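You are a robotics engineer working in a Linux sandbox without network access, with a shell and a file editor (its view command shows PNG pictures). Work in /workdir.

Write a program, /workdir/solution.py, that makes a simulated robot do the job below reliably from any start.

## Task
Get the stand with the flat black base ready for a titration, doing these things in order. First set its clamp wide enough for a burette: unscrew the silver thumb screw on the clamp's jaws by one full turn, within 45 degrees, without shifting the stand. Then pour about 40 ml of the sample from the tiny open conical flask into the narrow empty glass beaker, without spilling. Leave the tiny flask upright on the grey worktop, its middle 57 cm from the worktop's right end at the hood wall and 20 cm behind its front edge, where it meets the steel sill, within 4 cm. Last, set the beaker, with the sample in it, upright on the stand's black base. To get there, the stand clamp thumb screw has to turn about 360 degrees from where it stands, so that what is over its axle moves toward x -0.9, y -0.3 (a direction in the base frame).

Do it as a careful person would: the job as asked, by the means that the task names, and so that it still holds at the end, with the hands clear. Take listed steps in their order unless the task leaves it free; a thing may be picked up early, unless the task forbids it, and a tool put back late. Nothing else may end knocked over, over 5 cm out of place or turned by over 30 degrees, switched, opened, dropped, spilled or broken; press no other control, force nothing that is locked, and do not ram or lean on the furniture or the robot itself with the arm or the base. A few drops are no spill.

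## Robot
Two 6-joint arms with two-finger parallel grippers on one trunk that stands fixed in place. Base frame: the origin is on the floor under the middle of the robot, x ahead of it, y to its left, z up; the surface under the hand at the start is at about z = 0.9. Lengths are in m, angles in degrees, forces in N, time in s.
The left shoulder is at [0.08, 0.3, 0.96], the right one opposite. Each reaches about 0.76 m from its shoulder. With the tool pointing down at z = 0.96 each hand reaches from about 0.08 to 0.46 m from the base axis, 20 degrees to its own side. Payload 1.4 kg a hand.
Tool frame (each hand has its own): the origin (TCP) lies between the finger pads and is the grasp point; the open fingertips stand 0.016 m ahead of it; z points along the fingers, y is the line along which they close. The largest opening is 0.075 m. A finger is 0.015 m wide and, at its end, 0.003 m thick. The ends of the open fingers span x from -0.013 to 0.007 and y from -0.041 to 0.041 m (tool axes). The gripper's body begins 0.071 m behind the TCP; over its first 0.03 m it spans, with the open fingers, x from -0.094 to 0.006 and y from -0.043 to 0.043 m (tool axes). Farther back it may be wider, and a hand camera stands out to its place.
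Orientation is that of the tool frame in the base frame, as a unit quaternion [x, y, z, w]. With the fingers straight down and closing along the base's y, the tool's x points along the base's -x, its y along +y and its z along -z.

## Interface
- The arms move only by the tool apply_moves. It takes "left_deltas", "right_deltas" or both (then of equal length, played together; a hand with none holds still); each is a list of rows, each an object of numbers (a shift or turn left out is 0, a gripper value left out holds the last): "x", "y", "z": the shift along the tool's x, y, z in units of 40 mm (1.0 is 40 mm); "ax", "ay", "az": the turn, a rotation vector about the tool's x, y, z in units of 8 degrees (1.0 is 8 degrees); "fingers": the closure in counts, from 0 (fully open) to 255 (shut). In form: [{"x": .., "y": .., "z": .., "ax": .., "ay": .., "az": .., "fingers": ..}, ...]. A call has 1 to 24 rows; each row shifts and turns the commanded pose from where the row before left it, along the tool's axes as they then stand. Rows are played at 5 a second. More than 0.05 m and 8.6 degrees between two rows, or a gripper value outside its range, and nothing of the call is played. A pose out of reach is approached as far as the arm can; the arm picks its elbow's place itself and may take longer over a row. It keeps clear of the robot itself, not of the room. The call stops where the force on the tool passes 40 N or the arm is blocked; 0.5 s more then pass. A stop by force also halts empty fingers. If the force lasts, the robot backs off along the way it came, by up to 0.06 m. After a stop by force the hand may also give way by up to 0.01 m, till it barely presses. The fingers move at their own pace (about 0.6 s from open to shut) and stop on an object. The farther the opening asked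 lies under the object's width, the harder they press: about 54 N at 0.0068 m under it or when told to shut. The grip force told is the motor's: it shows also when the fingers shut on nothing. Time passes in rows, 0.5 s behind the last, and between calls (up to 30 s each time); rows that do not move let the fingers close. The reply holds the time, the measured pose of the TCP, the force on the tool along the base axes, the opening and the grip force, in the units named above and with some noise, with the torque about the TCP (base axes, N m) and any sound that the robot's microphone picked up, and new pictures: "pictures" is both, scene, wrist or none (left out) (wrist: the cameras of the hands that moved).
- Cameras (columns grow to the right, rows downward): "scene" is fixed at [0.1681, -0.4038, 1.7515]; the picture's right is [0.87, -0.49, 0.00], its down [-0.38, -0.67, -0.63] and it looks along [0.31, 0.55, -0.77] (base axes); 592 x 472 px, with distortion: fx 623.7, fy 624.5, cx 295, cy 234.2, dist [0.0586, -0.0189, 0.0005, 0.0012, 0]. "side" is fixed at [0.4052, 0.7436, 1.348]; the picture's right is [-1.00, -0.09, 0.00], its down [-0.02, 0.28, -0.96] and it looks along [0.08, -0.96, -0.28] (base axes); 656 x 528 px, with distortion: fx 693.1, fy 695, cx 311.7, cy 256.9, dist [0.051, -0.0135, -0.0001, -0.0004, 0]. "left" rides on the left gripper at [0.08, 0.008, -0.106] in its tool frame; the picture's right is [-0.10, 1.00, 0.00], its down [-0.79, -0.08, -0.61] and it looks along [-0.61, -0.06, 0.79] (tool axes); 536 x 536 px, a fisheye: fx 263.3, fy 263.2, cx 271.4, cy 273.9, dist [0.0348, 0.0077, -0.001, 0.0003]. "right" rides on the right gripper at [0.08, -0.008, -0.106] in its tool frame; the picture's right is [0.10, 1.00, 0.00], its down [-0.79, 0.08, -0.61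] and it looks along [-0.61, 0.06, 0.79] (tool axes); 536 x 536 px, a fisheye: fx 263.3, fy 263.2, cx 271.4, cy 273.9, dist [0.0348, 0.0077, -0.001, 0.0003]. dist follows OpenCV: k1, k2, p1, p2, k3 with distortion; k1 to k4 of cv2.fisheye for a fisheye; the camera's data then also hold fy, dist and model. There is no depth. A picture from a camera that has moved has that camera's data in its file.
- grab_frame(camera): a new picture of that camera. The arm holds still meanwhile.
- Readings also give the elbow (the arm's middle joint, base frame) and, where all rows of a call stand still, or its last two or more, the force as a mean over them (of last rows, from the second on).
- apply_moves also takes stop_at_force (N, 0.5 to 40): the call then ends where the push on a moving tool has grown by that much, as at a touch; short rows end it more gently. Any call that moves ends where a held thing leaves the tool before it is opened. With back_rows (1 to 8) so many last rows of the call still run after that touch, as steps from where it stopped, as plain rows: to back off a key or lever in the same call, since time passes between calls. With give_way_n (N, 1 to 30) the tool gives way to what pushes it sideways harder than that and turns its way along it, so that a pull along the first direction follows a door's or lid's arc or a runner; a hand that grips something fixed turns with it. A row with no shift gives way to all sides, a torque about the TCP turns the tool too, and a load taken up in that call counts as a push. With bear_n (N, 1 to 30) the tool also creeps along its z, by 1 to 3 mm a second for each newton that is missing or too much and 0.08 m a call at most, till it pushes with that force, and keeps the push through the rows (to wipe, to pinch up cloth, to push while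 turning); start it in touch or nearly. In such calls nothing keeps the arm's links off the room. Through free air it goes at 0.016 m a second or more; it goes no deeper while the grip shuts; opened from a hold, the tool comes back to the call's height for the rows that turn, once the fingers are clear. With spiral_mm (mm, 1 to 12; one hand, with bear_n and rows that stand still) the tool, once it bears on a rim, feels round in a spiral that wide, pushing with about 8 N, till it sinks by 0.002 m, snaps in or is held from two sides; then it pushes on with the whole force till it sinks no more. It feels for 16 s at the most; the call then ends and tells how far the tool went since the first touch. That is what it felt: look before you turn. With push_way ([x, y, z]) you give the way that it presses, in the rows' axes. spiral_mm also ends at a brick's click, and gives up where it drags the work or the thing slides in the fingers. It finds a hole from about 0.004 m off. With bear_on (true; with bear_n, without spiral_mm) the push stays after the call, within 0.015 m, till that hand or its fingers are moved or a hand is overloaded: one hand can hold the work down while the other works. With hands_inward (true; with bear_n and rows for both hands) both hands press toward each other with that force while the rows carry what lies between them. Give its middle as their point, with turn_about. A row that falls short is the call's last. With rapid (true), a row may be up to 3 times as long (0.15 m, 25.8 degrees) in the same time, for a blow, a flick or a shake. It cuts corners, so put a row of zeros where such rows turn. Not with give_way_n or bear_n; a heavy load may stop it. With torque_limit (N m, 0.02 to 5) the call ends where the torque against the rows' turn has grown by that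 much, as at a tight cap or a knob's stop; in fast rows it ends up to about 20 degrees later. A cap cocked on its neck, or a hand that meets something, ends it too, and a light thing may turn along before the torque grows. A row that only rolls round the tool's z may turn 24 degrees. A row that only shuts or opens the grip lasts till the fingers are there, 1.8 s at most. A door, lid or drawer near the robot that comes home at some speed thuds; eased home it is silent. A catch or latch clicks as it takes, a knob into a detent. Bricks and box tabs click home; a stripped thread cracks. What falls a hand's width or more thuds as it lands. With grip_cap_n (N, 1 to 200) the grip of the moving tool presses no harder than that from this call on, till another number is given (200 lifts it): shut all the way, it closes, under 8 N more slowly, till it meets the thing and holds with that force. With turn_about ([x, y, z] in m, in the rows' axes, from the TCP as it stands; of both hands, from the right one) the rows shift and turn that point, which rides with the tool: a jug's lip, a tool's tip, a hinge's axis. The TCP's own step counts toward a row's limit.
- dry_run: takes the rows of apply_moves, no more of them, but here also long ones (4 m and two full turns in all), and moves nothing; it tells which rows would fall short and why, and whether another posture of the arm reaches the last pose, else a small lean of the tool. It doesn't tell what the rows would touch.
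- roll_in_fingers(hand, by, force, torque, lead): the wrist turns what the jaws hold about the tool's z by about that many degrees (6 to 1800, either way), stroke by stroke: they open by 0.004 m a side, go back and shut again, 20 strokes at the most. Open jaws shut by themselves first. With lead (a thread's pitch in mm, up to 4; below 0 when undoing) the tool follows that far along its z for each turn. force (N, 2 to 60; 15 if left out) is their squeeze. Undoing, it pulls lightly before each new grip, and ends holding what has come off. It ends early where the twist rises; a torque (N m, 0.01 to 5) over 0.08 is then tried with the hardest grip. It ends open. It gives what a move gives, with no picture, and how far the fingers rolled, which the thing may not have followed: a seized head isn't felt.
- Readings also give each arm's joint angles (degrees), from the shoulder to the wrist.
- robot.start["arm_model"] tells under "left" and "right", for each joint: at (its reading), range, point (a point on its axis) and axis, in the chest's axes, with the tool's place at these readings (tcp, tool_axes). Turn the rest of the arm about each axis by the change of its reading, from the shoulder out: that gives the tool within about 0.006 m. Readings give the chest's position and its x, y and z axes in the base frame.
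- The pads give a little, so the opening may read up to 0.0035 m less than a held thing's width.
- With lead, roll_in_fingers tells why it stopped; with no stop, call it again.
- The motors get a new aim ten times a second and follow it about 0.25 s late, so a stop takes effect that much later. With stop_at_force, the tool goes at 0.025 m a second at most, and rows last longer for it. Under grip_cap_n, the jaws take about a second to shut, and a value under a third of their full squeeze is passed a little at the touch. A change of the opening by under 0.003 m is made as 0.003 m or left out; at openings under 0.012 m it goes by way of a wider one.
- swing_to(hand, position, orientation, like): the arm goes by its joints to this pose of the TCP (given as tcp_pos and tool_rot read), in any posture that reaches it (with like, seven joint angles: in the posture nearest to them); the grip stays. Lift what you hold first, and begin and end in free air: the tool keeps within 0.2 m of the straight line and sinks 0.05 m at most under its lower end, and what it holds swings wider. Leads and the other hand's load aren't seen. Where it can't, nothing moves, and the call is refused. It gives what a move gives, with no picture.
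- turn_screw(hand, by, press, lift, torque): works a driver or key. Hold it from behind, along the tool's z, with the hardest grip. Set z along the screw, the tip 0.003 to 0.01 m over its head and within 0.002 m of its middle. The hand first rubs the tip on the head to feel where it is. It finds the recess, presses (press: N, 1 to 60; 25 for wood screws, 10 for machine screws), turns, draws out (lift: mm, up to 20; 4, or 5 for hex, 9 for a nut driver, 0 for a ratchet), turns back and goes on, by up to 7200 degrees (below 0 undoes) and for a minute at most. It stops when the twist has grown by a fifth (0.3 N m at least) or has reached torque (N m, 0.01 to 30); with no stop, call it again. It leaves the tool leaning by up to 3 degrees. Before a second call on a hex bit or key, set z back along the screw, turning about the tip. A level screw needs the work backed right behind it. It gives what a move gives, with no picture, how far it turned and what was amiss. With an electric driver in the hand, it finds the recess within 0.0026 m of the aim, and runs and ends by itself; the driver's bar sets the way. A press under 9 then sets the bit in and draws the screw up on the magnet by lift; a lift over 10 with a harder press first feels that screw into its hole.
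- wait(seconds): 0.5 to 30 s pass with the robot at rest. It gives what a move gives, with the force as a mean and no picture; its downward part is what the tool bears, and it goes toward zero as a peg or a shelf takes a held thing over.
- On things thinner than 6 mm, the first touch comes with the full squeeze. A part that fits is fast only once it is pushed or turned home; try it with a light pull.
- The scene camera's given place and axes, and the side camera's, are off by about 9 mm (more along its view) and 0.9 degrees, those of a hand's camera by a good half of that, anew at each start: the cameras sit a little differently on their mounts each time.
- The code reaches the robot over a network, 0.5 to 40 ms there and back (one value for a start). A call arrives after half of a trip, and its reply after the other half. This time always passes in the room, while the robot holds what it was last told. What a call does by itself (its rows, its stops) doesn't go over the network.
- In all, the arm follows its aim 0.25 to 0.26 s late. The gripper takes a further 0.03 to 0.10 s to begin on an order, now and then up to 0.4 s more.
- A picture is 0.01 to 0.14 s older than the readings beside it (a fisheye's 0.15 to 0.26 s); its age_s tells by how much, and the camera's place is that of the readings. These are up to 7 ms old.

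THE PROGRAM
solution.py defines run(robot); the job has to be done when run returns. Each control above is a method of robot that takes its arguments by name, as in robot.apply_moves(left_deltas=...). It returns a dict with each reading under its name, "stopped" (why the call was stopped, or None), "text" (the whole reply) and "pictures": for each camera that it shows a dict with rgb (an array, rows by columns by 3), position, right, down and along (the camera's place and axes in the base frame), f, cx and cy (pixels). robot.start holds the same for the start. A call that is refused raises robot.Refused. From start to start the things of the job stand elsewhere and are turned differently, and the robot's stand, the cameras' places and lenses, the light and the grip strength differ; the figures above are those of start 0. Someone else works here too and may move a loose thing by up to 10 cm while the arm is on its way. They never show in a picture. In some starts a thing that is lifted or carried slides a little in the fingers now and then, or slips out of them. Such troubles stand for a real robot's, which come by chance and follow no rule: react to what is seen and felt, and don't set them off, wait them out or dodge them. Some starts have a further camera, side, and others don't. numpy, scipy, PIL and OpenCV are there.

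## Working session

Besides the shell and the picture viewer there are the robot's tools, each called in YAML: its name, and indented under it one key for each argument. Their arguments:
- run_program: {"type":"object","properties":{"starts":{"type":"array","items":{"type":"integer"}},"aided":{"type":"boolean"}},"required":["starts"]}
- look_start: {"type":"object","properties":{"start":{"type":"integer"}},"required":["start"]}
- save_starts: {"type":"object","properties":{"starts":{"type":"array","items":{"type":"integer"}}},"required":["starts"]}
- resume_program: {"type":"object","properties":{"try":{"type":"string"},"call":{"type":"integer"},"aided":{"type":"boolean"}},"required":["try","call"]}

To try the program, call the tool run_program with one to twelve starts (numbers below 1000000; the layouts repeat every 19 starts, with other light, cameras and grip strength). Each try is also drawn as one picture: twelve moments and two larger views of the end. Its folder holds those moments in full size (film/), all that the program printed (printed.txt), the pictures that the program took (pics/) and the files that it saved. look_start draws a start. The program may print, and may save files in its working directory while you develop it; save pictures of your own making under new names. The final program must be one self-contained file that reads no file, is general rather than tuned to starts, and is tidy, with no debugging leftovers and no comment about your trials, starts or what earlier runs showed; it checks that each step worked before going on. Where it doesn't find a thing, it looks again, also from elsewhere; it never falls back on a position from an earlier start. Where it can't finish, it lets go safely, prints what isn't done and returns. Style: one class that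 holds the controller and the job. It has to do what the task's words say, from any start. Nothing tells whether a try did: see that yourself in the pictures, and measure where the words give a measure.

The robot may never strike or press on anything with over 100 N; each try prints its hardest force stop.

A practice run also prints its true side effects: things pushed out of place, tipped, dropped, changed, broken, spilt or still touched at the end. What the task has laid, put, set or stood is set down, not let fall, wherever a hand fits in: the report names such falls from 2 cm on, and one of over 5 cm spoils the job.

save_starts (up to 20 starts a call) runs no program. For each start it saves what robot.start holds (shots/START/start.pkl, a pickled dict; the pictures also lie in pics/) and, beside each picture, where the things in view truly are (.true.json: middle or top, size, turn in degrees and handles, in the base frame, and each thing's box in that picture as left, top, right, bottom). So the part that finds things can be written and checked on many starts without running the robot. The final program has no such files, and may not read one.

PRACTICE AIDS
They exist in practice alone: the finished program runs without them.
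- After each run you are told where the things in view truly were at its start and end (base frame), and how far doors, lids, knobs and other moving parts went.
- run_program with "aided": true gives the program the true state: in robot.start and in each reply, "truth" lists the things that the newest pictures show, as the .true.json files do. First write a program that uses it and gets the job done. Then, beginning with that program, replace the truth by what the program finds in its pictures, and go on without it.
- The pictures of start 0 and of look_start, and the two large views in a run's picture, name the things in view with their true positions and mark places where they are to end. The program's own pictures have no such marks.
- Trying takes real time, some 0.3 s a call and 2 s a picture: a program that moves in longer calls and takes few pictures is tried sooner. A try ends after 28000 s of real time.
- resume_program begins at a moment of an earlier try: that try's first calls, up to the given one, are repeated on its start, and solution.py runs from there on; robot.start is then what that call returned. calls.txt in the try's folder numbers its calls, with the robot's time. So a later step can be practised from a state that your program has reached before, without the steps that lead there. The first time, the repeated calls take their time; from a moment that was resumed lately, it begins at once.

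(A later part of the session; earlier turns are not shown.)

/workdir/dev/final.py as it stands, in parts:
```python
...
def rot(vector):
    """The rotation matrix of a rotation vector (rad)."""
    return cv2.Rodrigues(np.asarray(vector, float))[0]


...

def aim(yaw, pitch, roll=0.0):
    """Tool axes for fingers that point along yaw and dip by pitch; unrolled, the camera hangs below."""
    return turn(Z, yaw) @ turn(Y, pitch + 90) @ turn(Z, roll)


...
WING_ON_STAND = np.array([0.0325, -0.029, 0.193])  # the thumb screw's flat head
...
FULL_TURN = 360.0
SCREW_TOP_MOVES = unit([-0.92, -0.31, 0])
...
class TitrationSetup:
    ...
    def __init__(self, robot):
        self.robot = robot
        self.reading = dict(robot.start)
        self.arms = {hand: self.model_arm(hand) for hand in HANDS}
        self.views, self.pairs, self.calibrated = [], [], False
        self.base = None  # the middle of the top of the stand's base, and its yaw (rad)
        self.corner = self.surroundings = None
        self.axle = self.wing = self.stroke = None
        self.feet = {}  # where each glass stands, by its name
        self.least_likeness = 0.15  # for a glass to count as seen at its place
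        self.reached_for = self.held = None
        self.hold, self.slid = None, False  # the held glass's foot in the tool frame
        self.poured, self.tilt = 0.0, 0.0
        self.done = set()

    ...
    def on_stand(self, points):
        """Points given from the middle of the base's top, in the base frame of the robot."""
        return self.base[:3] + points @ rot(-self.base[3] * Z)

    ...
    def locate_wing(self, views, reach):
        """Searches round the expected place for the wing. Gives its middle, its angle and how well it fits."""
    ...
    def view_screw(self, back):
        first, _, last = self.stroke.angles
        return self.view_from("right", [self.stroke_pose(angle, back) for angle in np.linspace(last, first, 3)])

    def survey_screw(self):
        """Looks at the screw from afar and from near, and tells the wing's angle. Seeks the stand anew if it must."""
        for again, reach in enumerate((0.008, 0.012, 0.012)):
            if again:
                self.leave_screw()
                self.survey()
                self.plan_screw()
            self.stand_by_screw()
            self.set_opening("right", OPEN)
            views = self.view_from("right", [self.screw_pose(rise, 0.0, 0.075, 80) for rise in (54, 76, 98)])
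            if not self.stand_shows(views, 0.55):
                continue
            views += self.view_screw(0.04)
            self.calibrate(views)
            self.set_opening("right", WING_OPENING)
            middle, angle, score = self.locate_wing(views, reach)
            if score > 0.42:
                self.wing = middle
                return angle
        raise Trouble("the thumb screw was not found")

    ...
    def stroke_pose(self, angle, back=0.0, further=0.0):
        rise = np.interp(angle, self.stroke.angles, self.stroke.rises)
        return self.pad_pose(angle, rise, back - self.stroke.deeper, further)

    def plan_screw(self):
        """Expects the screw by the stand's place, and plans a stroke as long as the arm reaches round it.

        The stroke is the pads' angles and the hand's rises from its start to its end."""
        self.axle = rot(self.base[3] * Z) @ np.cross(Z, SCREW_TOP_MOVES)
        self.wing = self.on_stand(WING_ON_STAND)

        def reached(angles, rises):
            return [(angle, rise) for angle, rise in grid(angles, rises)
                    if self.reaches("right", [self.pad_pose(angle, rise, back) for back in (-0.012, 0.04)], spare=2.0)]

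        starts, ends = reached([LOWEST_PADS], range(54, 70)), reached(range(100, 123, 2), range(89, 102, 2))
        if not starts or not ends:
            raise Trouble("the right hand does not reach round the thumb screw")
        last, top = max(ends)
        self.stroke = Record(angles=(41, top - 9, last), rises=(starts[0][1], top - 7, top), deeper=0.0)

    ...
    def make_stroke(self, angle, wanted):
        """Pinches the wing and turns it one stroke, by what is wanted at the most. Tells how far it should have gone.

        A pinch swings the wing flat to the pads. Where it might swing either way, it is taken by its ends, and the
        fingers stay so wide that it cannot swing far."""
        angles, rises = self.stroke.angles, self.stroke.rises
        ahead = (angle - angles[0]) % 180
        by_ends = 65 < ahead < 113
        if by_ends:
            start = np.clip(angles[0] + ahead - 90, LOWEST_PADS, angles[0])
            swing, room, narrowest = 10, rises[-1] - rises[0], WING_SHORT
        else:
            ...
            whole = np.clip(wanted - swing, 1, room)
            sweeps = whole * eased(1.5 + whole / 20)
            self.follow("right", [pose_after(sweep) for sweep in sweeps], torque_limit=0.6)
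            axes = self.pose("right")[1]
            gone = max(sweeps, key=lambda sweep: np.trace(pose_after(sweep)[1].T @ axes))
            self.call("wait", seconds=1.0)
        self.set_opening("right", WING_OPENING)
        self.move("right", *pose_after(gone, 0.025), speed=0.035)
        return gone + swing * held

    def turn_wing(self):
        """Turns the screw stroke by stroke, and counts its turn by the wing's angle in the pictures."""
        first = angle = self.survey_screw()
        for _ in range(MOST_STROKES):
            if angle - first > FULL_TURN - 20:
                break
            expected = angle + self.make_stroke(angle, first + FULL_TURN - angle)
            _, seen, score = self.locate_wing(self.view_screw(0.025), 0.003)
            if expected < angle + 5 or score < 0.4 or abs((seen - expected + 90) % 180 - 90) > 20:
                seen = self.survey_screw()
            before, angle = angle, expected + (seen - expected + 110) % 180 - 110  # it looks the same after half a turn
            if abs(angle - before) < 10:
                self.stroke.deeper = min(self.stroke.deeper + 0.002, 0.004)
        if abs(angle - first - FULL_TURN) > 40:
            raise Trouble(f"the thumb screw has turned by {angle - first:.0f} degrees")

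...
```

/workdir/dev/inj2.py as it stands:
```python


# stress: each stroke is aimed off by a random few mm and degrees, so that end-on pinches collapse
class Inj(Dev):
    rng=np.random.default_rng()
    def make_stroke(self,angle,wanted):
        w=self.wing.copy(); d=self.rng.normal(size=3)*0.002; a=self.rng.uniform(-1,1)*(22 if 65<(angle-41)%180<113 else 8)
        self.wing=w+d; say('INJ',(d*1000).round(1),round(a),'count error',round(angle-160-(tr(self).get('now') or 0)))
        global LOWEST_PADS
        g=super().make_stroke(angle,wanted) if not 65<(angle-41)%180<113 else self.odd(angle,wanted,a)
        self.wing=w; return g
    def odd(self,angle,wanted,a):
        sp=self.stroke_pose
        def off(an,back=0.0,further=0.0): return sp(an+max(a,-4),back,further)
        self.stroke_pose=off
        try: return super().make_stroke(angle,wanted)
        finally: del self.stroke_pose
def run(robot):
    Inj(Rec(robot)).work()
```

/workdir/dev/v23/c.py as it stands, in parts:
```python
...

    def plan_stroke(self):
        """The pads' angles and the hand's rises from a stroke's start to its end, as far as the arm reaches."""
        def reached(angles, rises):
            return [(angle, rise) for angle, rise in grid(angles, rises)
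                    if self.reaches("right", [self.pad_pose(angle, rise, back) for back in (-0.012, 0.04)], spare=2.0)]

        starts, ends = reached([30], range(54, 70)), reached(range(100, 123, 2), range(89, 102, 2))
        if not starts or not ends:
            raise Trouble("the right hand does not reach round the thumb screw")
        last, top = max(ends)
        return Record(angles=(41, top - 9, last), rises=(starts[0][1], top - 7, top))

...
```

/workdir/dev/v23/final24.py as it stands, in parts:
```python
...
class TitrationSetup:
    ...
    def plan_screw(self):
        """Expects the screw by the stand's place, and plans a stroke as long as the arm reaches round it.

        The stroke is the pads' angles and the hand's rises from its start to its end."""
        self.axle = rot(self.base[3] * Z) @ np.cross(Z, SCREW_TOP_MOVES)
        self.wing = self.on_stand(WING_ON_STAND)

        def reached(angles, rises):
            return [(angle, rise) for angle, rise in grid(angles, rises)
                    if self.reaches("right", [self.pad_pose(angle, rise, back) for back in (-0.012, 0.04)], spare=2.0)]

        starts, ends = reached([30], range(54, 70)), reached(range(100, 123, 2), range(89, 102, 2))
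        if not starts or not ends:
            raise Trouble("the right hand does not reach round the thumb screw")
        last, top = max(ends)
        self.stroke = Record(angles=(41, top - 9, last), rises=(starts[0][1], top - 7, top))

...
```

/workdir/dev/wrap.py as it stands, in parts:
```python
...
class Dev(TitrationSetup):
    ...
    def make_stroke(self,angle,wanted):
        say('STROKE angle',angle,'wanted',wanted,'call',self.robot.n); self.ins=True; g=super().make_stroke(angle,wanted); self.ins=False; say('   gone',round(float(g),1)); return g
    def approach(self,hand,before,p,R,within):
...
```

```bash
cd /workdir/dev; python3 - <<'E'
s=open('final.py').read()
def rep(a,b,n=1):
    global s
    assert s.count(a)==n,(a,s.count(a)); s=s.replace(a,b)
rep('''        self.axle = self.wing = self.stroke = None
''','''        self.axle = self.wing = self.stroke = None
        self.deeper = 0.0  # how much farther the fingers go in to get hold of the screw
''')
rep("back - self.stroke.deeper, further","back - self.deeper, further")
rep('''    def plan_screw(self):
        """Expects the screw by the stand's place, and plans a stroke as long as the arm reaches round it.

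        The stroke is the pads' angles and the hand's rises from its start to its end."""
        self.axle = rot(self.base[3] * Z) @ np.cross(Z, SCREW_TOP_MOVES)
        self.wing = self.on_stand(WING_ON_STAND)

        def reached''','''    def expect_screw(self):
        """Takes the screw to be where the stand's place puts it."""
        self.axle = rot(self.base[3] * Z) @ np.cross(Z, SCREW_TOP_MOVES)
        self.wing = self.on_stand(WING_ON_STAND)
        self.plan_stroke()

    def plan_stroke(self):
        """Plans a stroke as long as the arm reaches: the pads' angles and the hand's rises from start to end."""
        def reached''')
rep("top - 7, top), deeper=0.0)","top - 7, top))")
rep("self.plan_screw()","self.expect_screw()",2)
rep('''                self.wing = middle
''','''                self.wing = middle
                self.plan_stroke()
''')
rep('''        """Pinches the wing and turns it one stroke, by what is wanted at the most. Tells how far it should have gone.

        A pinch swings''','''        """Pinches the wing and turns it one stroke, by what is wanted at the most. Tells the least and most it went.

        A pinch swings''')
rep("        return gone + swing * held\n","        return swing * held, swing + gone\n")
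a=s.index('            expected = angle + self.make_stroke('); b=s.index('        if abs(angle - first - FULL_TURN) > 40')
s=s[:a]+'''            least, most = self.make_stroke(angle, first + FULL_TURN - angle)
            likely = angle + (least + most) / 2
            _, seen, score = self.locate_wing(self.view_screw(0.025), 0.003)
            if score < 0.4 or not max(most - 20, 10) < nearest_half_turn(seen, likely) - angle < most + 20:
                seen = self.survey_screw()
            before, angle = angle, nearest_half_turn(seen, likely)
            if abs(angle - before) < 10:
                self.deeper = min(self.deeper + 0.002, 0.004)
'''+s[b:]
rep('''def aim(yaw''','''def nearest_half_turn(angle, near):
    """The angle, give or take half turns, that lies closest to near."""
    return angle + 180 * round((near - angle) / 180)


def aim(yaw''')
open('final.py','w').write(s)
w=open('wrap.py').read()
w=w.replace('''    def plan_screw(self):
        super().plan_screw();''','''    def plan_stroke(self):
        super().plan_stroke();''').replace("round(float(g),1)","np.round(g,1)")
open('wrap.py','w').write(w)
E
sed -i 's/max(a,-4)/max(a,-2)/' inj2.py; awk 'length>120' final.py; cat final.py wrap.py inj2.py > ../solution.py; sed -n '/def survey_screw/,/def unscrew_clamp/p' final.py
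```

```text
    def survey_screw(self):
        """Looks at the screw from afar and from near, and tells the wing's angle. Seeks the stand anew if it must."""
        for again, reach in enumerate((0.008, 0.012, 0.012)):
            if again:
                self.leave_screw()
                self.survey()
                self.expect_screw()
            self.stand_by_screw()
            self.set_opening("right", OPEN)
            views = self.view_from("right", [self.screw_pose(rise, 0.0, 0.075, 80) for rise in (54, 76, 98)])
            if not self.stand_shows(views, 0.55):
                continue
            views += self.view_screw(0.04)
            self.calibrate(views)
            self.set_opening("right", WING_OPENING)
            middle, angle, score = self.locate_wing(views, reach)
            if score > 0.42:
                self.wing = middle
                self.plan_stroke()
                return angle
        raise Trouble("the thumb screw was not found")

    # ---- Turning the thumb screw

    def screw_pose(self, rise, roll, back, slant=SLANT):
        """The tool's pose with the wing between its pads, or drawn back from there, rise degrees round the axle."""
        radial = turn(self.axle, rise) @ Z
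        y = np.cross(self.axle, radial)
        z = -turn(y, slant) @ self.axle
        R = np.column_stack([np.cross(y, z), y, z]) @ turn(Z, roll)
        return self.wing - R @ WING_IN_TOOL + back * (radial + 0.12 * self.axle), R

    def pad_pose(self, angle, rise, back, further=0.0):
        """The pose at this rise that is rolled so that the pads stand at this angle round the axle.

        further turns that pose on about the axle with no change of the roll."""
        roll = np.degrees(np.arctan(np.tan(np.radians(rise - angle)) / np.cos(np.radians(SLANT))))
        return self.screw_pose(rise + further, roll, back)

    def stroke_pose(self, angle, back=0.0, further=0.0):
        rise = np.interp(angle, self.stroke.angles, self.stroke.rises)
        return self.pad_pose(angle, rise, back - self.deeper, further)

    def expect_screw(self):
        """Takes the screw to be where the stand's place puts it."""
        self.axle = rot(self.base[3] * Z) @ np.cross(Z, SCREW_TOP_MOVES)
        self.wing = self.on_stand(WING_ON_STAND)
        self.plan_stroke()

    def plan_stroke(self):
        """Plans a stroke as long as the arm reaches: the pads' angles and the hand's rises from start to end."""
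        def reached(angles, rises):
            return [(angle, rise) for angle, rise in grid(angles, rises)
                    if self.reaches("right", [self.pad_pose(angle, rise, back) for back in (-0.012, 0.04)], spare=2.0)]

        starts, ends = reached([LOWEST_PADS], range(54, 70)), reached(range(100, 123, 2), range(89, 102, 2))
        if not starts or not ends:
            raise Trouble("the right hand does not reach round the thumb screw")
        last, top = max(ends)
        self.stroke = Record(angles=(41, top - 9, last), rises=(starts[0][1], top - 7, top))

    def stand_by_screw(self):
        self.move("right", *self.screw_pose(60, 0.0, 0.14, 80))

    def leave_screw(self):
        self.set_opening("right", WING_OPENING)
        self.stand_by_screw()
        self.park("right")

    def make_stroke(self, angle, wanted):
        """Pinches the wing and turns it one stroke, by what is wanted at the most. Tells the least and most it went.

        A pinch swings the wing flat to the pads. Where it might swing either way, it is taken by its ends, and the
        fingers stay so wide that it cannot swing far."""
        angles, rises = self.stroke.angles, self.stroke.rises
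        ahead = (angle - angles[0]) % 180
        by_ends = 65 < ahead < 113
        if by_ends:
            start = np.clip(angles[0] + ahead - 90, LOWEST_PADS, angles[0])
            swing, room, narrowest = 10, rises[-1] - rises[0], WING_SHORT
        else:
            start, swing = (min(angles[0] + ahead, angles[-1] - 5), 0) if ahead <= 65 else (angles[0], 180 - ahead)
            room, narrowest = angles[-1] - start, 0.0

        def pose_after(sweep, back=0.0):
            return self.stroke_pose(start, back, sweep) if by_ends else self.stroke_pose(start + sweep, back)

        self.approach("right", pose_after(0, 0.025)[0], *pose_after(0), within=0.003)
        held, gone = self.grip("right", WING_FORCE, narrowest) > narrowest + 0.0015, 0.0
        if held:
            whole = np.clip(wanted - swing, 1, room)
            sweeps = whole * eased(1.5 + whole / 20)
            self.follow("right", [pose_after(sweep) for sweep in sweeps], torque_limit=0.6)
            axes = self.pose("right")[1]
            gone = max(sweeps, key=lambda sweep: np.trace(pose_after(sweep)[1].T @ axes))
            self.call("wait", seconds=1.0)
        self.set_opening("right", WING_OPENING)
        self.move("right", *pose_after(gone, 0.025), speed=0.035)
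        return swing * held, swing + gone

    def turn_wing(self):
        """Turns the screw stroke by stroke, and counts its turn by the wing's angle in the pictures."""
        first = angle = self.survey_screw()
        for _ in range(MOST_STROKES):
            if angle - first > FULL_TURN - 20:
                break
            least, most = self.make_stroke(angle, first + FULL_TURN - angle)
            likely = angle + (least + most) / 2
            _, seen, score = self.locate_wing(self.view_screw(0.025), 0.003)
            if score < 0.4 or not max(most - 20, 10) < nearest_half_turn(seen, likely) - angle < most + 20:
                seen = self.survey_screw()
            before, angle = angle, nearest_half_turn(seen, likely)
            if abs(angle - before) < 10:
                self.deeper = min(self.deeper + 0.002, 0.004)
        if abs(angle - first - FULL_TURN) > 40:
            raise Trouble(f"the thumb screw has turned by {angle - first:.0f} degrees")

    def unscrew_clamp(self):
```

run_program:
  starts: [225,219,229,230,231,232]
  aided: true

```text
start 225: the program ran to its end; ended at 317 s after 193 calls; force stops 0; side effects: none; picture: runs/031_start225/film.png
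truly, at the start (base frame, m): stand clamp thumb screw middle [0.607, -0.092, 1.11], turned to 0.0 degrees (shut 0.0, open 720.0); tiny conical flask middle [0.55, 0.151, 0.953], turned 49.0 degrees; narrow beaker middle [0.545, 0.05, 0.941], turned -84.0 degrees; hood worktop middle [0.775, 0.905, 0.885], turned -90.0 degrees; retort stand base top [0.567, -0.087, 0.919], turned -90.0 degrees; spare hose middle [0.477, -0.26, 0.892]; heat knob middle [0.479, 0.335, 0.966], turned to 0.0 degrees (shut 0.0, open 270.0); stir knob middle [0.479, 0.24, 0.966], turned to 90.0 degrees (shut 0.0, open 270.0); pliers middle [0.521, -0.341, 0.907], turned 173.0 degrees; pliers handle middle [0.507, -0.368, 0.907], turned to -0.0 degrees (shut 0.0, open 24.0); hotplate power switch middle [0.549, 0.208, 0.929], turned to 11.0 degrees (shut -11.0, open 11.0); hotplate stirrer middle [0.563, 0.288, 1.15], turned -90.0 degrees; white wipe middle [0.542, -0.436, 0.901], its own corners [[0.486, -0.409, 0.901], [0.489, -0.409, 0.902], [0.598, -0.412, 0.902], [0.595, -0.412, 0.901]], 55% lying open; cold water valve middle [0.33, -0.501, 1.135], turned to 180.0 degrees (shut 0.0, open 180.0); filter flask middle [0.63, -0.321, 0.975], turned -90.0 degrees; vacuum hose middle [0.366, -0.581, 0.706]
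truly, at the end (base frame, m): stand clamp thumb screw middle [0.606, -0.094, 1.11], turned to 354.1 degrees (shut 0.0, open 720.0); tiny conical flask middle [0.55, 0.151, 0.953], turned 49.0 degrees; narrow beaker middle [0.545, 0.05, 0.941], turned -84.0 degrees; hood worktop middle [0.775, 0.905, 0.885], turned -90.0 degrees; retort stand base top [0.566, -0.088, 0.919], turned -91.0 degrees; cold water valve middle [0.33, -0.501, 1.135], turned to 180.0 degrees (shut 0.0, open 180.0); air valve middle [0.33, -0.501, 1.209], turned to -0.0 degrees (shut 0.0, open 180.0); nitrogen valve middle [0.33, -0.501, 1.279], turned to -0.0 degrees (shut 0.0, open 180.0); pump plug middle [0.341, -0.505, 0.985], turned -117.0 degrees; heat knob middle [0.479, 0.335, 0.966], turned to 0.0 degrees (shut 0.0, open 270.0); stir knob middle [0.479, 0.24, 0.966], turned to 90.0 degrees (shut 0.0, open 270.0); spare hose middle [0.477, -0.26, 0.892]; pliers handle middle [0.507, -0.368, 0.907], turned to -0.0 degrees (shut 0.0, open 24.0); pliers middle [0.521, -0.341, 0.907], turned 173.0 degrees; large flask middle [0.598, 0.29, 1.101], turned -104.0 degrees; thermometer middle [0.598, 0.286, 1.166], turned -135.0 degrees
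truly, parts that move: stand clamp thumb screw turns from 0 (shut) to 720 (open) degrees: 0 at the start, 0 to 354.1 on the way, 354.1 at the end; heat knob turns from 0 (shut) to 270 (open) degrees: 0 at the start, 0 to 0 on the way, 0 at the end; stir knob turns from 0 (shut) to 270 (open) degrees: 90 at the start, 90 to 90 on the way, 90 at the end; pliers handle turns from 0 (shut) to 24 (open) degrees: -0 at the start, -0 to -0 on the way, -0 at the end; hotplate power switch turns from -11 (shut) to 11 (open) degrees: 11 at the start, 11 to 11 on the way, 11 at the end; cold water valve turns from 0 (shut) to 180 (open) degrees: 180 at the start, 180 to 180 on the way, 180 at the end; air valve turns from 0 (shut) to 180 (open) degrees: -0 at the start, -0 to -0 on the way, -0 at the end; nitrogen valve turns from 0 (shut) to 180 (open) degrees: -0 at the start, -0 to -0 on the way, -0 at the end
Not done: pouring the sample, placing the flask, placing the beaker.

start 219: the program ran to its end; ended at 361 s after 223 calls; force stops 0; side effects: none; picture: runs/031_start219/film.png
truly, at the start (base frame, m): stand clamp thumb screw middle [0.607, -0.142, 1.11], turned to 0.0 degrees (shut 0.0, open 720.0); tiny conical flask middle [0.542, 0.096, 0.953], turned 89.0 degrees; narrow beaker middle [0.48, 0.0, 0.941], turned -90.0 degrees; hood worktop middle [0.775, 0.855, 0.885], turned -90.0 degrees; retort stand base top [0.567, -0.137, 0.919], turned -90.0 degrees; spare hose middle [0.477, -0.31, 0.892]; heat knob middle [0.479, 0.285, 0.966], turned to 0.0 degrees (shut 0.0, open 270.0); stir knob middle [0.479, 0.19, 0.966], turned to 90.0 degrees (shut 0.0, open 270.0); pliers middle [0.521, -0.391, 0.907], turned 173.0 degrees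; pliers handle middle [0.507, -0.418, 0.907], turned to -0.0 degrees (shut 0.0, open 24.0); pump plug middle [0.341, -0.555, 0.985], turned -117.0 degrees; hotplate stirrer middle [0.563, 0.238, 1.15], turned -90.0 degrees; hotplate power switch middle [0.549, 0.158, 0.929], turned to 11.0 degrees (shut -11.0, open 11.0); white wipe middle [0.542, -0.486, 0.901], its own corners [[0.486, -0.459, 0.901], [0.489, -0.459, 0.902], [0.598, -0.462, 0.902], [0.595, -0.462, 0.901]], 55% lying open; filter flask middle [0.63, -0.371, 0.975], turned -90.0 degrees; retort stand middle [0.579, -0.115, 1.21], turned -90.0 degrees
truly, at the end (base frame, m): stand clamp thumb screw middle [0.607, -0.142, 1.11], turned to 359.6 degrees (shut 0.0, open 720.0); tiny conical flask middle [0.542, 0.096, 0.953], turned 89.0 degrees; narrow beaker middle [0.48, 0.0, 0.941], turned -90.0 degrees; hood worktop middle [0.775, 0.855, 0.885], turned -90.0 degrees; retort stand base top [0.568, -0.137, 0.919], turned -90.0 degrees; cold water valve middle [0.33, -0.551, 1.135], turned to 180.0 degrees (shut 0.0, open 180.0); heat knob middle [0.479, 0.285, 0.966], turned to 0.0 degrees (shut 0.0, open 270.0); air valve middle [0.33, -0.551, 1.209], turned to -0.0 degrees (shut 0.0, open 180.0); stir knob middle [0.479, 0.19, 0.966], turned to 90.0 degrees (shut 0.0, open 270.0); nitrogen valve middle [0.33, -0.551, 1.279], turned to -0.0 degrees (shut 0.0, open 180.0); pump plug middle [0.341, -0.555, 0.985], turned -117.0 degrees; spare hose middle [0.477, -0.31, 0.892]; pliers middle [0.521, -0.391, 0.907], turned 173.0 degrees; pliers handle middle [0.507, -0.418, 0.907], turned to -0.0 degrees (shut 0.0, open 24.0); large flask middle [0.598, 0.24, 1.101], turned -104.0 degrees; thermometer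 middle [0.598, 0.236, 1.166], turned -135.0 degrees
truly, parts that move: stand clamp thumb screw turns from 0 (shut) to 720 (open) degrees: 0 at the start, 0 to 359.6 on the way, 359.6 at the end; heat knob turns from 0 (shut) to 270 (open) degrees: 0 at the start, 0 to 0 on the way, 0 at the end; stir knob turns from 0 (shut) to 270 (open) degrees: 90 at the start, 90 to 90 on the way, 90 at the end; pliers handle turns from 0 (shut) to 24 (open) degrees: -0 at the start, -0 to -0 on the way, -0 at the end; hotplate power switch turns from -11 (shut) to 11 (open) degrees: 11 at the start, 11 to 11 on the way, 11 at the end; cold water valve turns from 0 (shut) to 180 (open) degrees: 180 at the start, 180 to 180 on the way, 180 at the end; air valve turns from 0 (shut) to 180 (open) degrees: -0 at the start, -0 to -0 on the way, -0 at the end; nitrogen valve turns from 0 (shut) to 180 (open) degrees: -0 at the start, -0 to -0 on the way, -0 at the end
Not done: pouring the sample, placing the flask, placing the beaker.

start 229: the program ran to its end; ended at 284 s after 179 calls; force stops 0; side effects: none; picture: runs/031_start229/film.png
truly, at the start (base frame, m): stand clamp thumb screw middle [0.607, -0.142, 1.11], turned to 0.0 degrees (shut 0.0, open 720.0); tiny conical flask middle [0.51, 0.1, 0.953], turned -90.0 degrees; narrow beaker middle [0.49, 0.012, 0.941], turned 2.0 degrees; hood worktop middle [0.775, 0.855, 0.885], turned -90.0 degrees; retort stand base top [0.567, -0.137, 0.919], turned -90.0 degrees; spare hose middle [0.477, -0.316, 0.891]; heat knob middle [0.479, 0.285, 0.966], turned to 0.0 degrees (shut 0.0, open 270.0); stir knob middle [0.479, 0.19, 0.966], turned to 90.0 degrees (shut 0.0, open 270.0); pliers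 middle [0.521, -0.391, 0.907], turned 173.0 degrees; pliers handle middle [0.507, -0.418, 0.907], turned to -0.0 degrees (shut 0.0, open 24.0); hotplate stirrer middle [0.563, 0.238, 1.15], turned -90.0 degrees; white wipe middle [0.542, -0.486, 0.901], its own corners [[0.486, -0.459, 0.901], [0.489, -0.459, 0.902], [0.598, -0.462, 0.902], [0.595, -0.462, 0.901]], 55% lying open; filter flask middle [0.63, -0.371, 0.975], turned -90.0 degrees; retort stand middle [0.579, -0.115, 1.21], turned -90.0 degrees; large flask middle [0.598, 0.24, 1.101], turned -104.0 degrees; cold water valve middle [0.33, -0.551, 1.135], turned to 180.0 degrees (shut 0.0, open 180.0)
truly, at the end (base frame, m): stand clamp thumb screw middle [0.605, -0.144, 1.11], turned to 367.7 degrees (shut 0.0, open 720.0); tiny conical flask middle [0.51, 0.1, 0.953], turned -90.0 degrees; narrow beaker middle [0.49, 0.012, 0.941], turned 2.0 degrees; hood worktop middle [0.775, 0.855, 0.885], turned -90.0 degrees; retort stand base top [0.566, -0.138, 0.919], turned -91.0 degrees; cold water valve middle [0.33, -0.551, 1.135], turned to 180.0 degrees (shut 0.0, open 180.0); heat knob middle [0.479, 0.285, 0.966], turned to 0.0 degrees (shut 0.0, open 270.0); air valve middle [0.33, -0.551, 1.209], turned to -0.0 degrees (shut 0.0, open 180.0); stir knob middle [0.479, 0.19, 0.966], turned to 90.0 degrees (shut 0.0, open 270.0); nitrogen valve middle [0.33, -0.551, 1.279], turned to -0.0 degrees (shut 0.0, open 180.0); pump plug middle [0.341, -0.555, 0.985], turned -117.0 degrees; spare hose middle [0.477, -0.316, 0.891]; pliers middle [0.521, -0.391, 0.907], turned 173.0 degrees; pliers handle middle [0.507, -0.418, 0.907], turned to -0.0 degrees (shut 0.0, open 24.0); large flask middle [0.598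, 0.24, 1.101], turned -104.0 degrees; thermometer middle [0.598, 0.236, 1.166], turned -135.0 degrees
truly, parts that move: stand clamp thumb screw turns from 0 (shut) to 720 (open) degrees: 0 at the start, 0 to 367.7 on the way, 367.7 at the end; heat knob turns from 0 (shut) to 270 (open) degrees: 0 at the start, 0 to 0 on the way, 0 at the end; stir knob turns from 0 (shut) to 270 (open) degrees: 90 at the start, 90 to 90 on the way, 90 at the end; pliers handle turns from 0 (shut) to 24 (open) degrees: -0 at the start, -0 to -0 on the way, -0 at the end; cold water valve turns from 0 (shut) to 180 (open) degrees: 180 at the start, 180 to 180 on the way, 180 at the end; air valve turns from 0 (shut) to 180 (open) degrees: -0 at the start, -0 to -0 on the way, -0 at the end; nitrogen valve turns from 0 (shut) to 180 (open) degrees: -0 at the start, -0 to -0 on the way, -0 at the end; stand clamp jaw turns from 0 (shut) to 55 (open) degrees: 0.1 at the start, 0.1 to 0.1 on the way, 0.1 at the end
Not done: pouring the sample, placing the flask, placing the beaker.

start 230: the program ran to its end; ended at 245 s after 151 calls; force stops 0; side effects: none; picture: runs/031_start230/film.png
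truly, at the start (base frame, m): stand clamp thumb screw middle [0.607, -0.042, 1.11], turned to 0.0 degrees (shut 0.0, open 720.0); tiny conical flask middle [0.514, 0.205, 0.953], turned 108.0 degrees; narrow beaker middle [0.478, 0.106, 0.941], turned -178.0 degrees; hood worktop middle [0.775, 0.955, 0.885], turned -90.0 degrees; retort stand base top [0.567, -0.037, 0.919], turned -90.0 degrees; spare hose middle [0.477, -0.21, 0.892]; stir knob middle [0.479, 0.29, 0.966], turned to 90.0 degrees (shut 0.0, open 270.0); pump plug middle [0.341, -0.455, 0.985], turned -117.0 degrees; pliers handle middle [0.507, -0.318, 0.907], turned to -0.0 degrees (shut 0.0, open 24.0); pliers middle [0.521, -0.291, 0.907], turned 173.0 degrees; heat knob middle [0.479, 0.385, 0.966], turned to 0.0 degrees (shut 0.0, open 270.0); white wipe middle [0.542, -0.386, 0.901], its own corners [[0.486, -0.359, 0.901], [0.489, -0.359, 0.902], [0.598, -0.362, 0.902], [0.595, -0.362, 0.901]], 55% lying open; hotplate stirrer middle [0.563, 0.338, 1.15], turned -90.0 degrees; vacuum hose middle [0.366, -0.531, 0.706]; filter flask middle [0.63, -0.271, 0.975], turned -90.0 degrees; large flask middle [0.598, 0.34, 1.101], turned -104.0 degrees
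truly, at the end (base frame, m): stand clamp thumb screw middle [0.606, -0.043, 1.11], turned to 354.7 degrees (shut 0.0, open 720.0); tiny conical flask middle [0.514, 0.205, 0.953], turned 108.0 degrees; narrow beaker middle [0.478, 0.106, 0.941], turned -178.0 degrees; hood worktop middle [0.775, 0.955, 0.885], turned -90.0 degrees; retort stand base top [0.567, -0.038, 0.919], turned -90.0 degrees; cold water valve middle [0.33, -0.451, 1.135], turned to 180.0 degrees (shut 0.0, open 180.0); air valve middle [0.33, -0.451, 1.209], turned to -0.0 degrees (shut 0.0, open 180.0); pump plug middle [0.341, -0.455, 0.985], turned -117.0 degrees; nitrogen valve middle [0.33, -0.451, 1.279], turned to -0.0 degrees (shut 0.0, open 180.0); stir knob middle [0.479, 0.29, 0.966], turned to 90.0 degrees (shut 0.0, open 270.0); heat knob middle [0.479, 0.385, 0.966], turned to 0.0 degrees (shut 0.0, open 270.0); spare hose middle [0.477, -0.21, 0.892]; pliers handle middle [0.507, -0.318, 0.907], turned to -0.0 degrees (shut 0.0, open 24.0); pliers middle [0.521, -0.291, 0.907], turned 173.0 degrees; second hood grey valve middle [0.346, -0.635, 1.108], turned to 0.0 degrees (shut 0.0, open 180.0); second hood black valve middle [0.346, -0.635, 1.186], turned to 0.0 degrees (shut 0.0, open 180.0)
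truly, parts that move: stand clamp thumb screw turns from 0 (shut) to 720 (open) degrees: 0 at the start, 0 to 354.7 on the way, 354.7 at the end; stir knob turns from 0 (shut) to 270 (open) degrees: 90 at the start, 90 to 90 on the way, 90 at the end; pliers handle turns from 0 (shut) to 24 (open) degrees: -0 at the start, -0 to -0 on the way, -0 at the end; heat knob turns from 0 (shut) to 270 (open) degrees: 0 at the start, 0 to 0 on the way, 0 at the end; air valve turns from 0 (shut) to 180 (open) degrees: -0 at the start, -0 to -0 on the way, -0 at the end; nitrogen valve turns from 0 (shut) to 180 (open) degrees: -0 at the start, -0 to -0 on the way, -0 at the end; stand clamp jaw turns from 0 (shut) to 55 (open) degrees: 0.1 at the start, 0.1 to 0.1 on the way, 0.1 at the end; hotplate power switch turns from -11 (shut) to 11 (open) degrees: 11 at the start, 11 to 11 on the way, 11 at the end
Not done: pouring the sample, placing the flask, placing the beaker.

start 231: the program ran to its end; ended at 332 s after 206 calls; force stops 0; side effects: none; picture: runs/031_start231/film.png
truly, at the start (base frame, m): stand clamp thumb screw middle [0.557, -0.092, 1.11], turned to 0.0 degrees (shut 0.0, open 720.0); tiny conical flask middle [0.517, 0.15, 0.953], turned 113.0 degrees; narrow beaker middle [0.447, 0.055, 0.941], turned -4.0 degrees; hood worktop middle [0.725, 0.905, 0.885], turned -90.0 degrees; retort stand base top [0.517, -0.087, 0.919], turned -90.0 degrees; pliers middle [0.471, -0.341, 0.907], turned 173.0 degrees; spare hose middle [0.427, -0.26, 0.892]; pliers handle middle [0.457, -0.368, 0.907], turned to -0.0 degrees (shut 0.0, open 24.0); funnel adaptor middle [0.58, -0.329, 1.059], turned -90.0 degrees; filter flask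 middle [0.58, -0.321, 0.975], turned -90.0 degrees; funnel clamp middle [0.58, -0.366, 1.09], turned -90.0 degrees; white wipe middle [0.492, -0.436, 0.901], its own corners [[0.436, -0.409, 0.901], [0.439, -0.409, 0.902], [0.548, -0.412, 0.902], [0.545, -0.412, 0.901]], 55% lying open; filter funnel middle [0.58, -0.322, 1.167], turned -62.0 degrees; pump plug middle [0.291, -0.505, 0.985], turned -117.0 degrees; spout cap middle [0.615, -0.414, 1.032], turned -172.0 degrees; heat knob middle [0.429, 0.335, 0.966], turned to 0.0 degrees (shut 0.0, open 270.0)
truly, at the end (base frame, m): stand clamp thumb screw middle [0.557, -0.092, 1.11], turned to 366.3 degrees (shut 0.0, open 720.0); tiny conical flask middle [0.517, 0.15, 0.953], turned 113.0 degrees; narrow beaker middle [0.447, 0.055, 0.941], turned -4.0 degrees; hood worktop middle [0.725, 0.905, 0.885], turned -90.0 degrees; retort stand base top [0.518, -0.087, 0.919], turned -90.0 degrees; cold water valve middle [0.28, -0.501, 1.135], turned to 180.0 degrees (shut 0.0, open 180.0); air valve middle [0.28, -0.501, 1.209], turned to -0.0 degrees (shut 0.0, open 180.0); heat knob middle [0.429, 0.335, 0.966], turned to 0.0 degrees (shut 0.0, open 270.0); stir knob middle [0.429, 0.24, 0.966], turned to 90.0 degrees (shut 0.0, open 270.0); nitrogen valve middle [0.28, -0.501, 1.279], turned to -0.0 degrees (shut 0.0, open 180.0); pump plug middle [0.291, -0.505, 0.985], turned -117.0 degrees; spare hose middle [0.427, -0.26, 0.892]; large flask middle [0.548, 0.29, 1.101], turned -104.0 degrees; thermometer middle [0.548, 0.286, 1.166], turned -135.0 degrees; pliers middle [0.471, -0.341, 0.907], turned 173.0 degrees; pliers handle middle [0.457, -0.368, 0.907], turned to -0.0 degrees (shut 0.0, open 24.0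)
truly, parts that move: stand clamp thumb screw turns from 0 (shut) to 720 (open) degrees: 0 at the start, 0 to 366.3 on the way, 366.3 at the end; pliers handle turns from 0 (shut) to 24 (open) degrees: -0 at the start, -0 to -0 on the way, -0 at the end; heat knob turns from 0 (shut) to 270 (open) degrees: 0 at the start, 0 to 0 on the way, 0 at the end; cold water valve turns from 0 (shut) to 180 (open) degrees: 180 at the start, 180 to 180 on the way, 180 at the end; air valve turns from 0 (shut) to 180 (open) degrees: -0 at the start, -0 to -0 on the way, -0 at the end; stir knob turns from 0 (shut) to 270 (open) degrees: 90 at the start, 90 to 90 on the way, 90 at the end; stand clamp jaw turns from 0 (shut) to 55 (open) degrees: 0.1 at the start, 0.1 to 0.1 on the way, 0.1 at the end; hotplate power switch turns from -11 (shut) to 11 (open) degrees: 11 at the start, 11 to 11 on the way, 11 at the end
Not done: pouring the sample, placing the flask, placing the beaker.

start 232: the program ran to its end; ended at 575 s after 327 calls; force stops 0; side effects: none; picture: runs/031_start232/film.png
truly, at the start (base frame, m): stand clamp thumb screw middle [0.557, -0.192, 1.11], turned to 0.0 degrees (shut 0.0, open 720.0); tiny conical flask middle [0.481, 0.051, 0.953], turned -65.0 degrees; narrow beaker middle [0.474, -0.044, 0.941], turned -76.0 degrees; hood worktop middle [0.725, 0.805, 0.885], turned -90.0 degrees; retort stand base top [0.517, -0.187, 0.919], turned -90.0 degrees; heat knob middle [0.429, 0.235, 0.966], turned to 0.0 degrees (shut 0.0, open 270.0); pump plug middle [0.291, -0.605, 0.985], turned -117.0 degrees; cold water valve middle [0.28, -0.601, 1.135], turned to 180.0 degrees (shut 0.0, open 180.0); stir knob middle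 [0.429, 0.14, 0.966], turned to 90.0 degrees (shut 0.0, open 270.0); pliers handle middle [0.457, -0.468, 0.907], turned to -0.0 degrees (shut 0.0, open 24.0); spare hose middle [0.427, -0.36, 0.892]; hotplate stirrer middle [0.513, 0.188, 1.15], turned -90.0 degrees; pliers middle [0.471, -0.441, 0.907], turned 173.0 degrees; large flask middle [0.548, 0.19, 1.101], turned -104.0 degrees; nitrogen valve middle [0.28, -0.601, 1.279], turned to -0.0 degrees (shut 0.0, open 180.0); white wipe middle [0.492, -0.536, 0.901], its own corners [[0.436, -0.509, 0.901], [0.439, -0.509, 0.902], [0.548, -0.512, 0.902], [0.545, -0.512, 0.901]], 55% lying open
truly, at the end (base frame, m): stand clamp thumb screw middle [0.557, -0.193, 1.11], turned to 353.3 degrees (shut 0.0, open 720.0); tiny conical flask middle [0.481, 0.051, 0.953], turned -65.0 degrees; narrow beaker middle [0.474, -0.044, 0.941], turned -76.0 degrees; hood worktop middle [0.725, 0.805, 0.885], turned -90.0 degrees; retort stand base top [0.517, -0.188, 0.919], turned -90.0 degrees; heat knob middle [0.429, 0.235, 0.966], turned to 0.0 degrees (shut 0.0, open 270.0); stir knob middle [0.429, 0.14, 0.966], turned to 90.0 degrees (shut 0.0, open 270.0); spare hose middle [0.427, -0.36, 0.892]; stand clamp jaw middle [0.527, -0.175, 1.109], turned to 0.1 degrees (shut 0.0, open 55.0); cold water valve middle [0.28, -0.601, 1.135], turned to 180.0 degrees (shut 0.0, open 180.0); air valve middle [0.28, -0.601, 1.209], turned to -0.0 degrees (shut 0.0, open 180.0); large flask middle [0.548, 0.19, 1.101], turned -104.0 degrees; thermometer middle [0.548, 0.186, 1.166], turned -135.0 degrees; pliers middle [0.471, -0.441, 0.907], turned 173.0 degrees; nitrogen valve middle [0.28, -0.601, 1.279], turned to -0.0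 degrees (shut 0.0, open 180.0); pump plug middle [0.291, -0.605, 0.985], turned -117.0 degrees
truly, parts that move: stand clamp thumb screw turns from 0 (shut) to 720 (open) degrees: 0 at the start, 0 to 353.3 on the way, 353.3 at the end; heat knob turns from 0 (shut) to 270 (open) degrees: 0 at the start, 0 to 0 on the way, 0 at the end; cold water valve turns from 0 (shut) to 180 (open) degrees: 180 at the start, 180 to 180 on the way, 180 at the end; stir knob turns from 0 (shut) to 270 (open) degrees: 90 at the start, 90 to 90 on the way, 90 at the end; pliers handle turns from 0 (shut) to 24 (open) degrees: -0 at the start, -0 to -0 on the way, -0 at the end; nitrogen valve turns from 0 (shut) to 180 (open) degrees: -0 at the start, -0 to -0 on the way, -0 at the end; air valve turns from 0 (shut) to 180 (open) degrees: -0 at the start, -0 to -0 on the way, -0 at the end; hotplate power switch turns from -11 (shut) to 11 (open) degrees: 11 at the start, 11 to 11 on the way, 11 at the end
Not done: pouring the sample, placing the flask, placing the beaker.
```

```bash
cd /workdir; cp dev/final.py solution.py; for s in 225 219 229 230 231 232; do echo == $s; python3 - runs/031_start$s/dbg.txt <<'E'
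import sys,re
out=''
for l in open(sys.argv[1]):
    t=l.split()
    if t[0]=='INJ': out+='\n'+l.strip().replace('count error','err')
    elif t[0]=='STROKE': out+=f' | from {t[2]}'
    elif t[0]=='grip': out+=f' grip {float(t[1])*1000:.0f}/{float(t[2])*1000:.1f}'
    elif t[0]=='follow' and t[2]=='False': out+=' STOP:'+' '.join(t[9:13])
    elif t[0]=='gone': out+=' '+' '.join(t[1:])
    elif t[0]=='wing': out+=f' seen {t[1]} ({t[2]}) true {(160+float(t[t.index("true")+1])):.0f}'
print(out)
E
done
```

```text
== 225
 seen 160 (0.62) true 160
INJ [ 0.8  0.5 -0.8] 0 err 0 | from 160 grip 0/20.0 STOP:the held thing left [61. 76.2] seen 55 (0.61) true 237
INJ [-1.3 -1.9  0. ] 1 err -2 | from 235 grip 0/4.7 [ 0. 65.9] seen 115 (0.56) true 300
INJ [1.9 1.  1. ] -8 err -5 | from 295 grip 18/21.6 [10. 49.7] seen 15 (0.62) true 373 seen 15 (0.61) true 373
INJ [-1.  -2.1  1.1] 2 err 2 | from 375 grip 0/5.2 [ 26. 106.] seen 120 (0.6) true 479
INJ [-2.2 -1.1  2.5] 11 err 1 | from 480 grip 18/21.1 [10. 39.7] seen 155 (0.58) true 514
== 219
 seen 160 (0.57) true 160
INJ [-1.2  1.9 -4.3] -5 err 0 | from 160 grip 0/18.2 [ 61. 142.] seen 115 (0.55) true 300
INJ [ 1.  -2.  -1.4] 17 err -6 | from 295 grip 18/19.8 STOP:the held thing left [10. 36.8] seen 120 (0.57) true 300 seen 120 (0.64) true 300
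INJ [-1.4  2.7  1.1] 16 err 0 | from 300 grip 18/20.5 STOP:the held thing left [10. 36.8] seen 110 (0.65) true 291 seen 110 (0.71) true 291
INJ [ 1.3  0.3 -0.1] -12 err -1 | from 290 grip 18/21.7 [10. 54.] seen 165 (0.6) true 345
INJ [ 3.7 -1.   0.6] 3 err 0 | from 345 grip 0/4.2 [ 56. 136.7] seen 115 (0.6) true 477
INJ [-0.5 -2.8 -0.1] -3 err -2 | from 475 grip 18/21.7 [10. 45.] seen 160 (0.61) true 520
== 229
 seen 160 (0.69) true 160
INJ [1.4 0.9 0.1] -8 err 0 | from 160 grip 0/4.6 [ 61. 141.7] seen 120 (0.66) true 300
INJ [-1.8  3.  -1.1] -10 err 0 | from 300 grip 18/18.4 [ 0. 10.] seen 30 (0.62) true 388 seen 30 (0.62) true 388
INJ [-1.  -1.3 -2. ] -7 err 2 | from 390 grip 0/4.4 [11. 92.] seen 120 (0.66) true 482
INJ [-0.8 -1.2 -3. ] 1 err -2 | from 480 grip 18/20.5 [10. 40.] seen 170 (0.64) true 528
== 230
 seen 160 (0.68) true 160
INJ [ 0.1 -0.3 -0.5] 5 err 0 | from 160 grip 0/5.4 [ 61. 141.7] seen 120 (0.65) true 301
INJ [ 1.6  2.2 -0.7] -18 err -1 | from 300 grip 18/21.8 [10. 56.7] seen 15 (0.67) true 374
INJ [-3.   0.9  1.8] 0 err 0 | from 375 grip 0/5.8 [ 26. 106.] seen 120 (0.61) true 480
INJ [-1.   0.3 -1.2] -14 err 0 | from 480 grip 18/21.8 [10. 40.] seen 155 (0.65) true 515
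== 231
 seen 160 (0.6) true 160
INJ [ 0.1 -0.3  0.4] 4 err 0 | from 160 grip 0/5.1 [ 61. 141.7] seen 120 (0.66) true 301
INJ [ 1.6 -0.9 -4.1] 15 err -1 | from 300 grip 18/19.4 STOP:the held thing left [10. 22.8] seen 95 (0.74) true 274 seen 95 (0.63) true 274
INJ [0.4 0.6 1.3] 2 err 1 | from 275 grip 0/3.0 [ 0. 26.7] seen 120 (0.63) true 300
INJ [ 0.6  3.2 -0.7] -13 err 0 | from 300 grip 18/21.4 [10. 57.] seen 175 (0.69) true 354
INJ [-0.2  1.7 -2.2] 1 err 1 | from 355 grip 0/5.8 [ 46. 126.7] seen 120 (0.63) true 480
INJ [ 0.2  1.2 -3.7] 9 err 0 | from 480 grip 18/21.0 [10. 40.] seen 165 (0.71) true 526
== 232
 seen 160 (0.63) true 160
INJ [-1.5  0.4 -0.6] -5 err 0 | from 160 grip 0/5.8 [ 61. 142.] seen 125 (0.62) true 302
INJ [ 2.5  2.4 -1.7] 13 err 4 | from 305 grip 18/20.5 STOP:the held thing left [10. 33.3] seen 115 (0.63) true 294 seen 115 (0.69) true 294
INJ [-2.5  2.5 -1.7] 7 err 1 | from 295 grip 18/20.9 STOP:the held thing left [10. 40.1] seen 110 (0.68) true 288 seen 110 (0.71) true 288
INJ [ 0.4 -2.3 -0.8] -13 err 2 | from 290 grip 18/21.2 STOP:the held thing left [10. 50.4] seen 115 (0.6) true 296 seen 115 (0.67) true 296
INJ [ 0.3 -1.2 -1.8] 11 err -1 | from 295 grip 18/20.2 STOP:the held thing left [10. 41.5] seen 115 (0.59) true 296 seen 115 (0.69) true 296
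INJ [ 0.3 -0.6 -1. ] -3 err -1 | from 295 grip 18/21.6 [10. 52.7] seen 5 (0.58) true 364
INJ [ 3.3  1.  -0.1] -7 err 1 | from 365 grip 0/5.8 [ 36. 117.] seen 125 (0.62) true 482
INJ [-1.5  0.1  2.1] -18 err 3 | from 485 grip 18/21.2 [10. 35.] seen 110 (0.57) true 513 seen 150 (0.65) true 513
```

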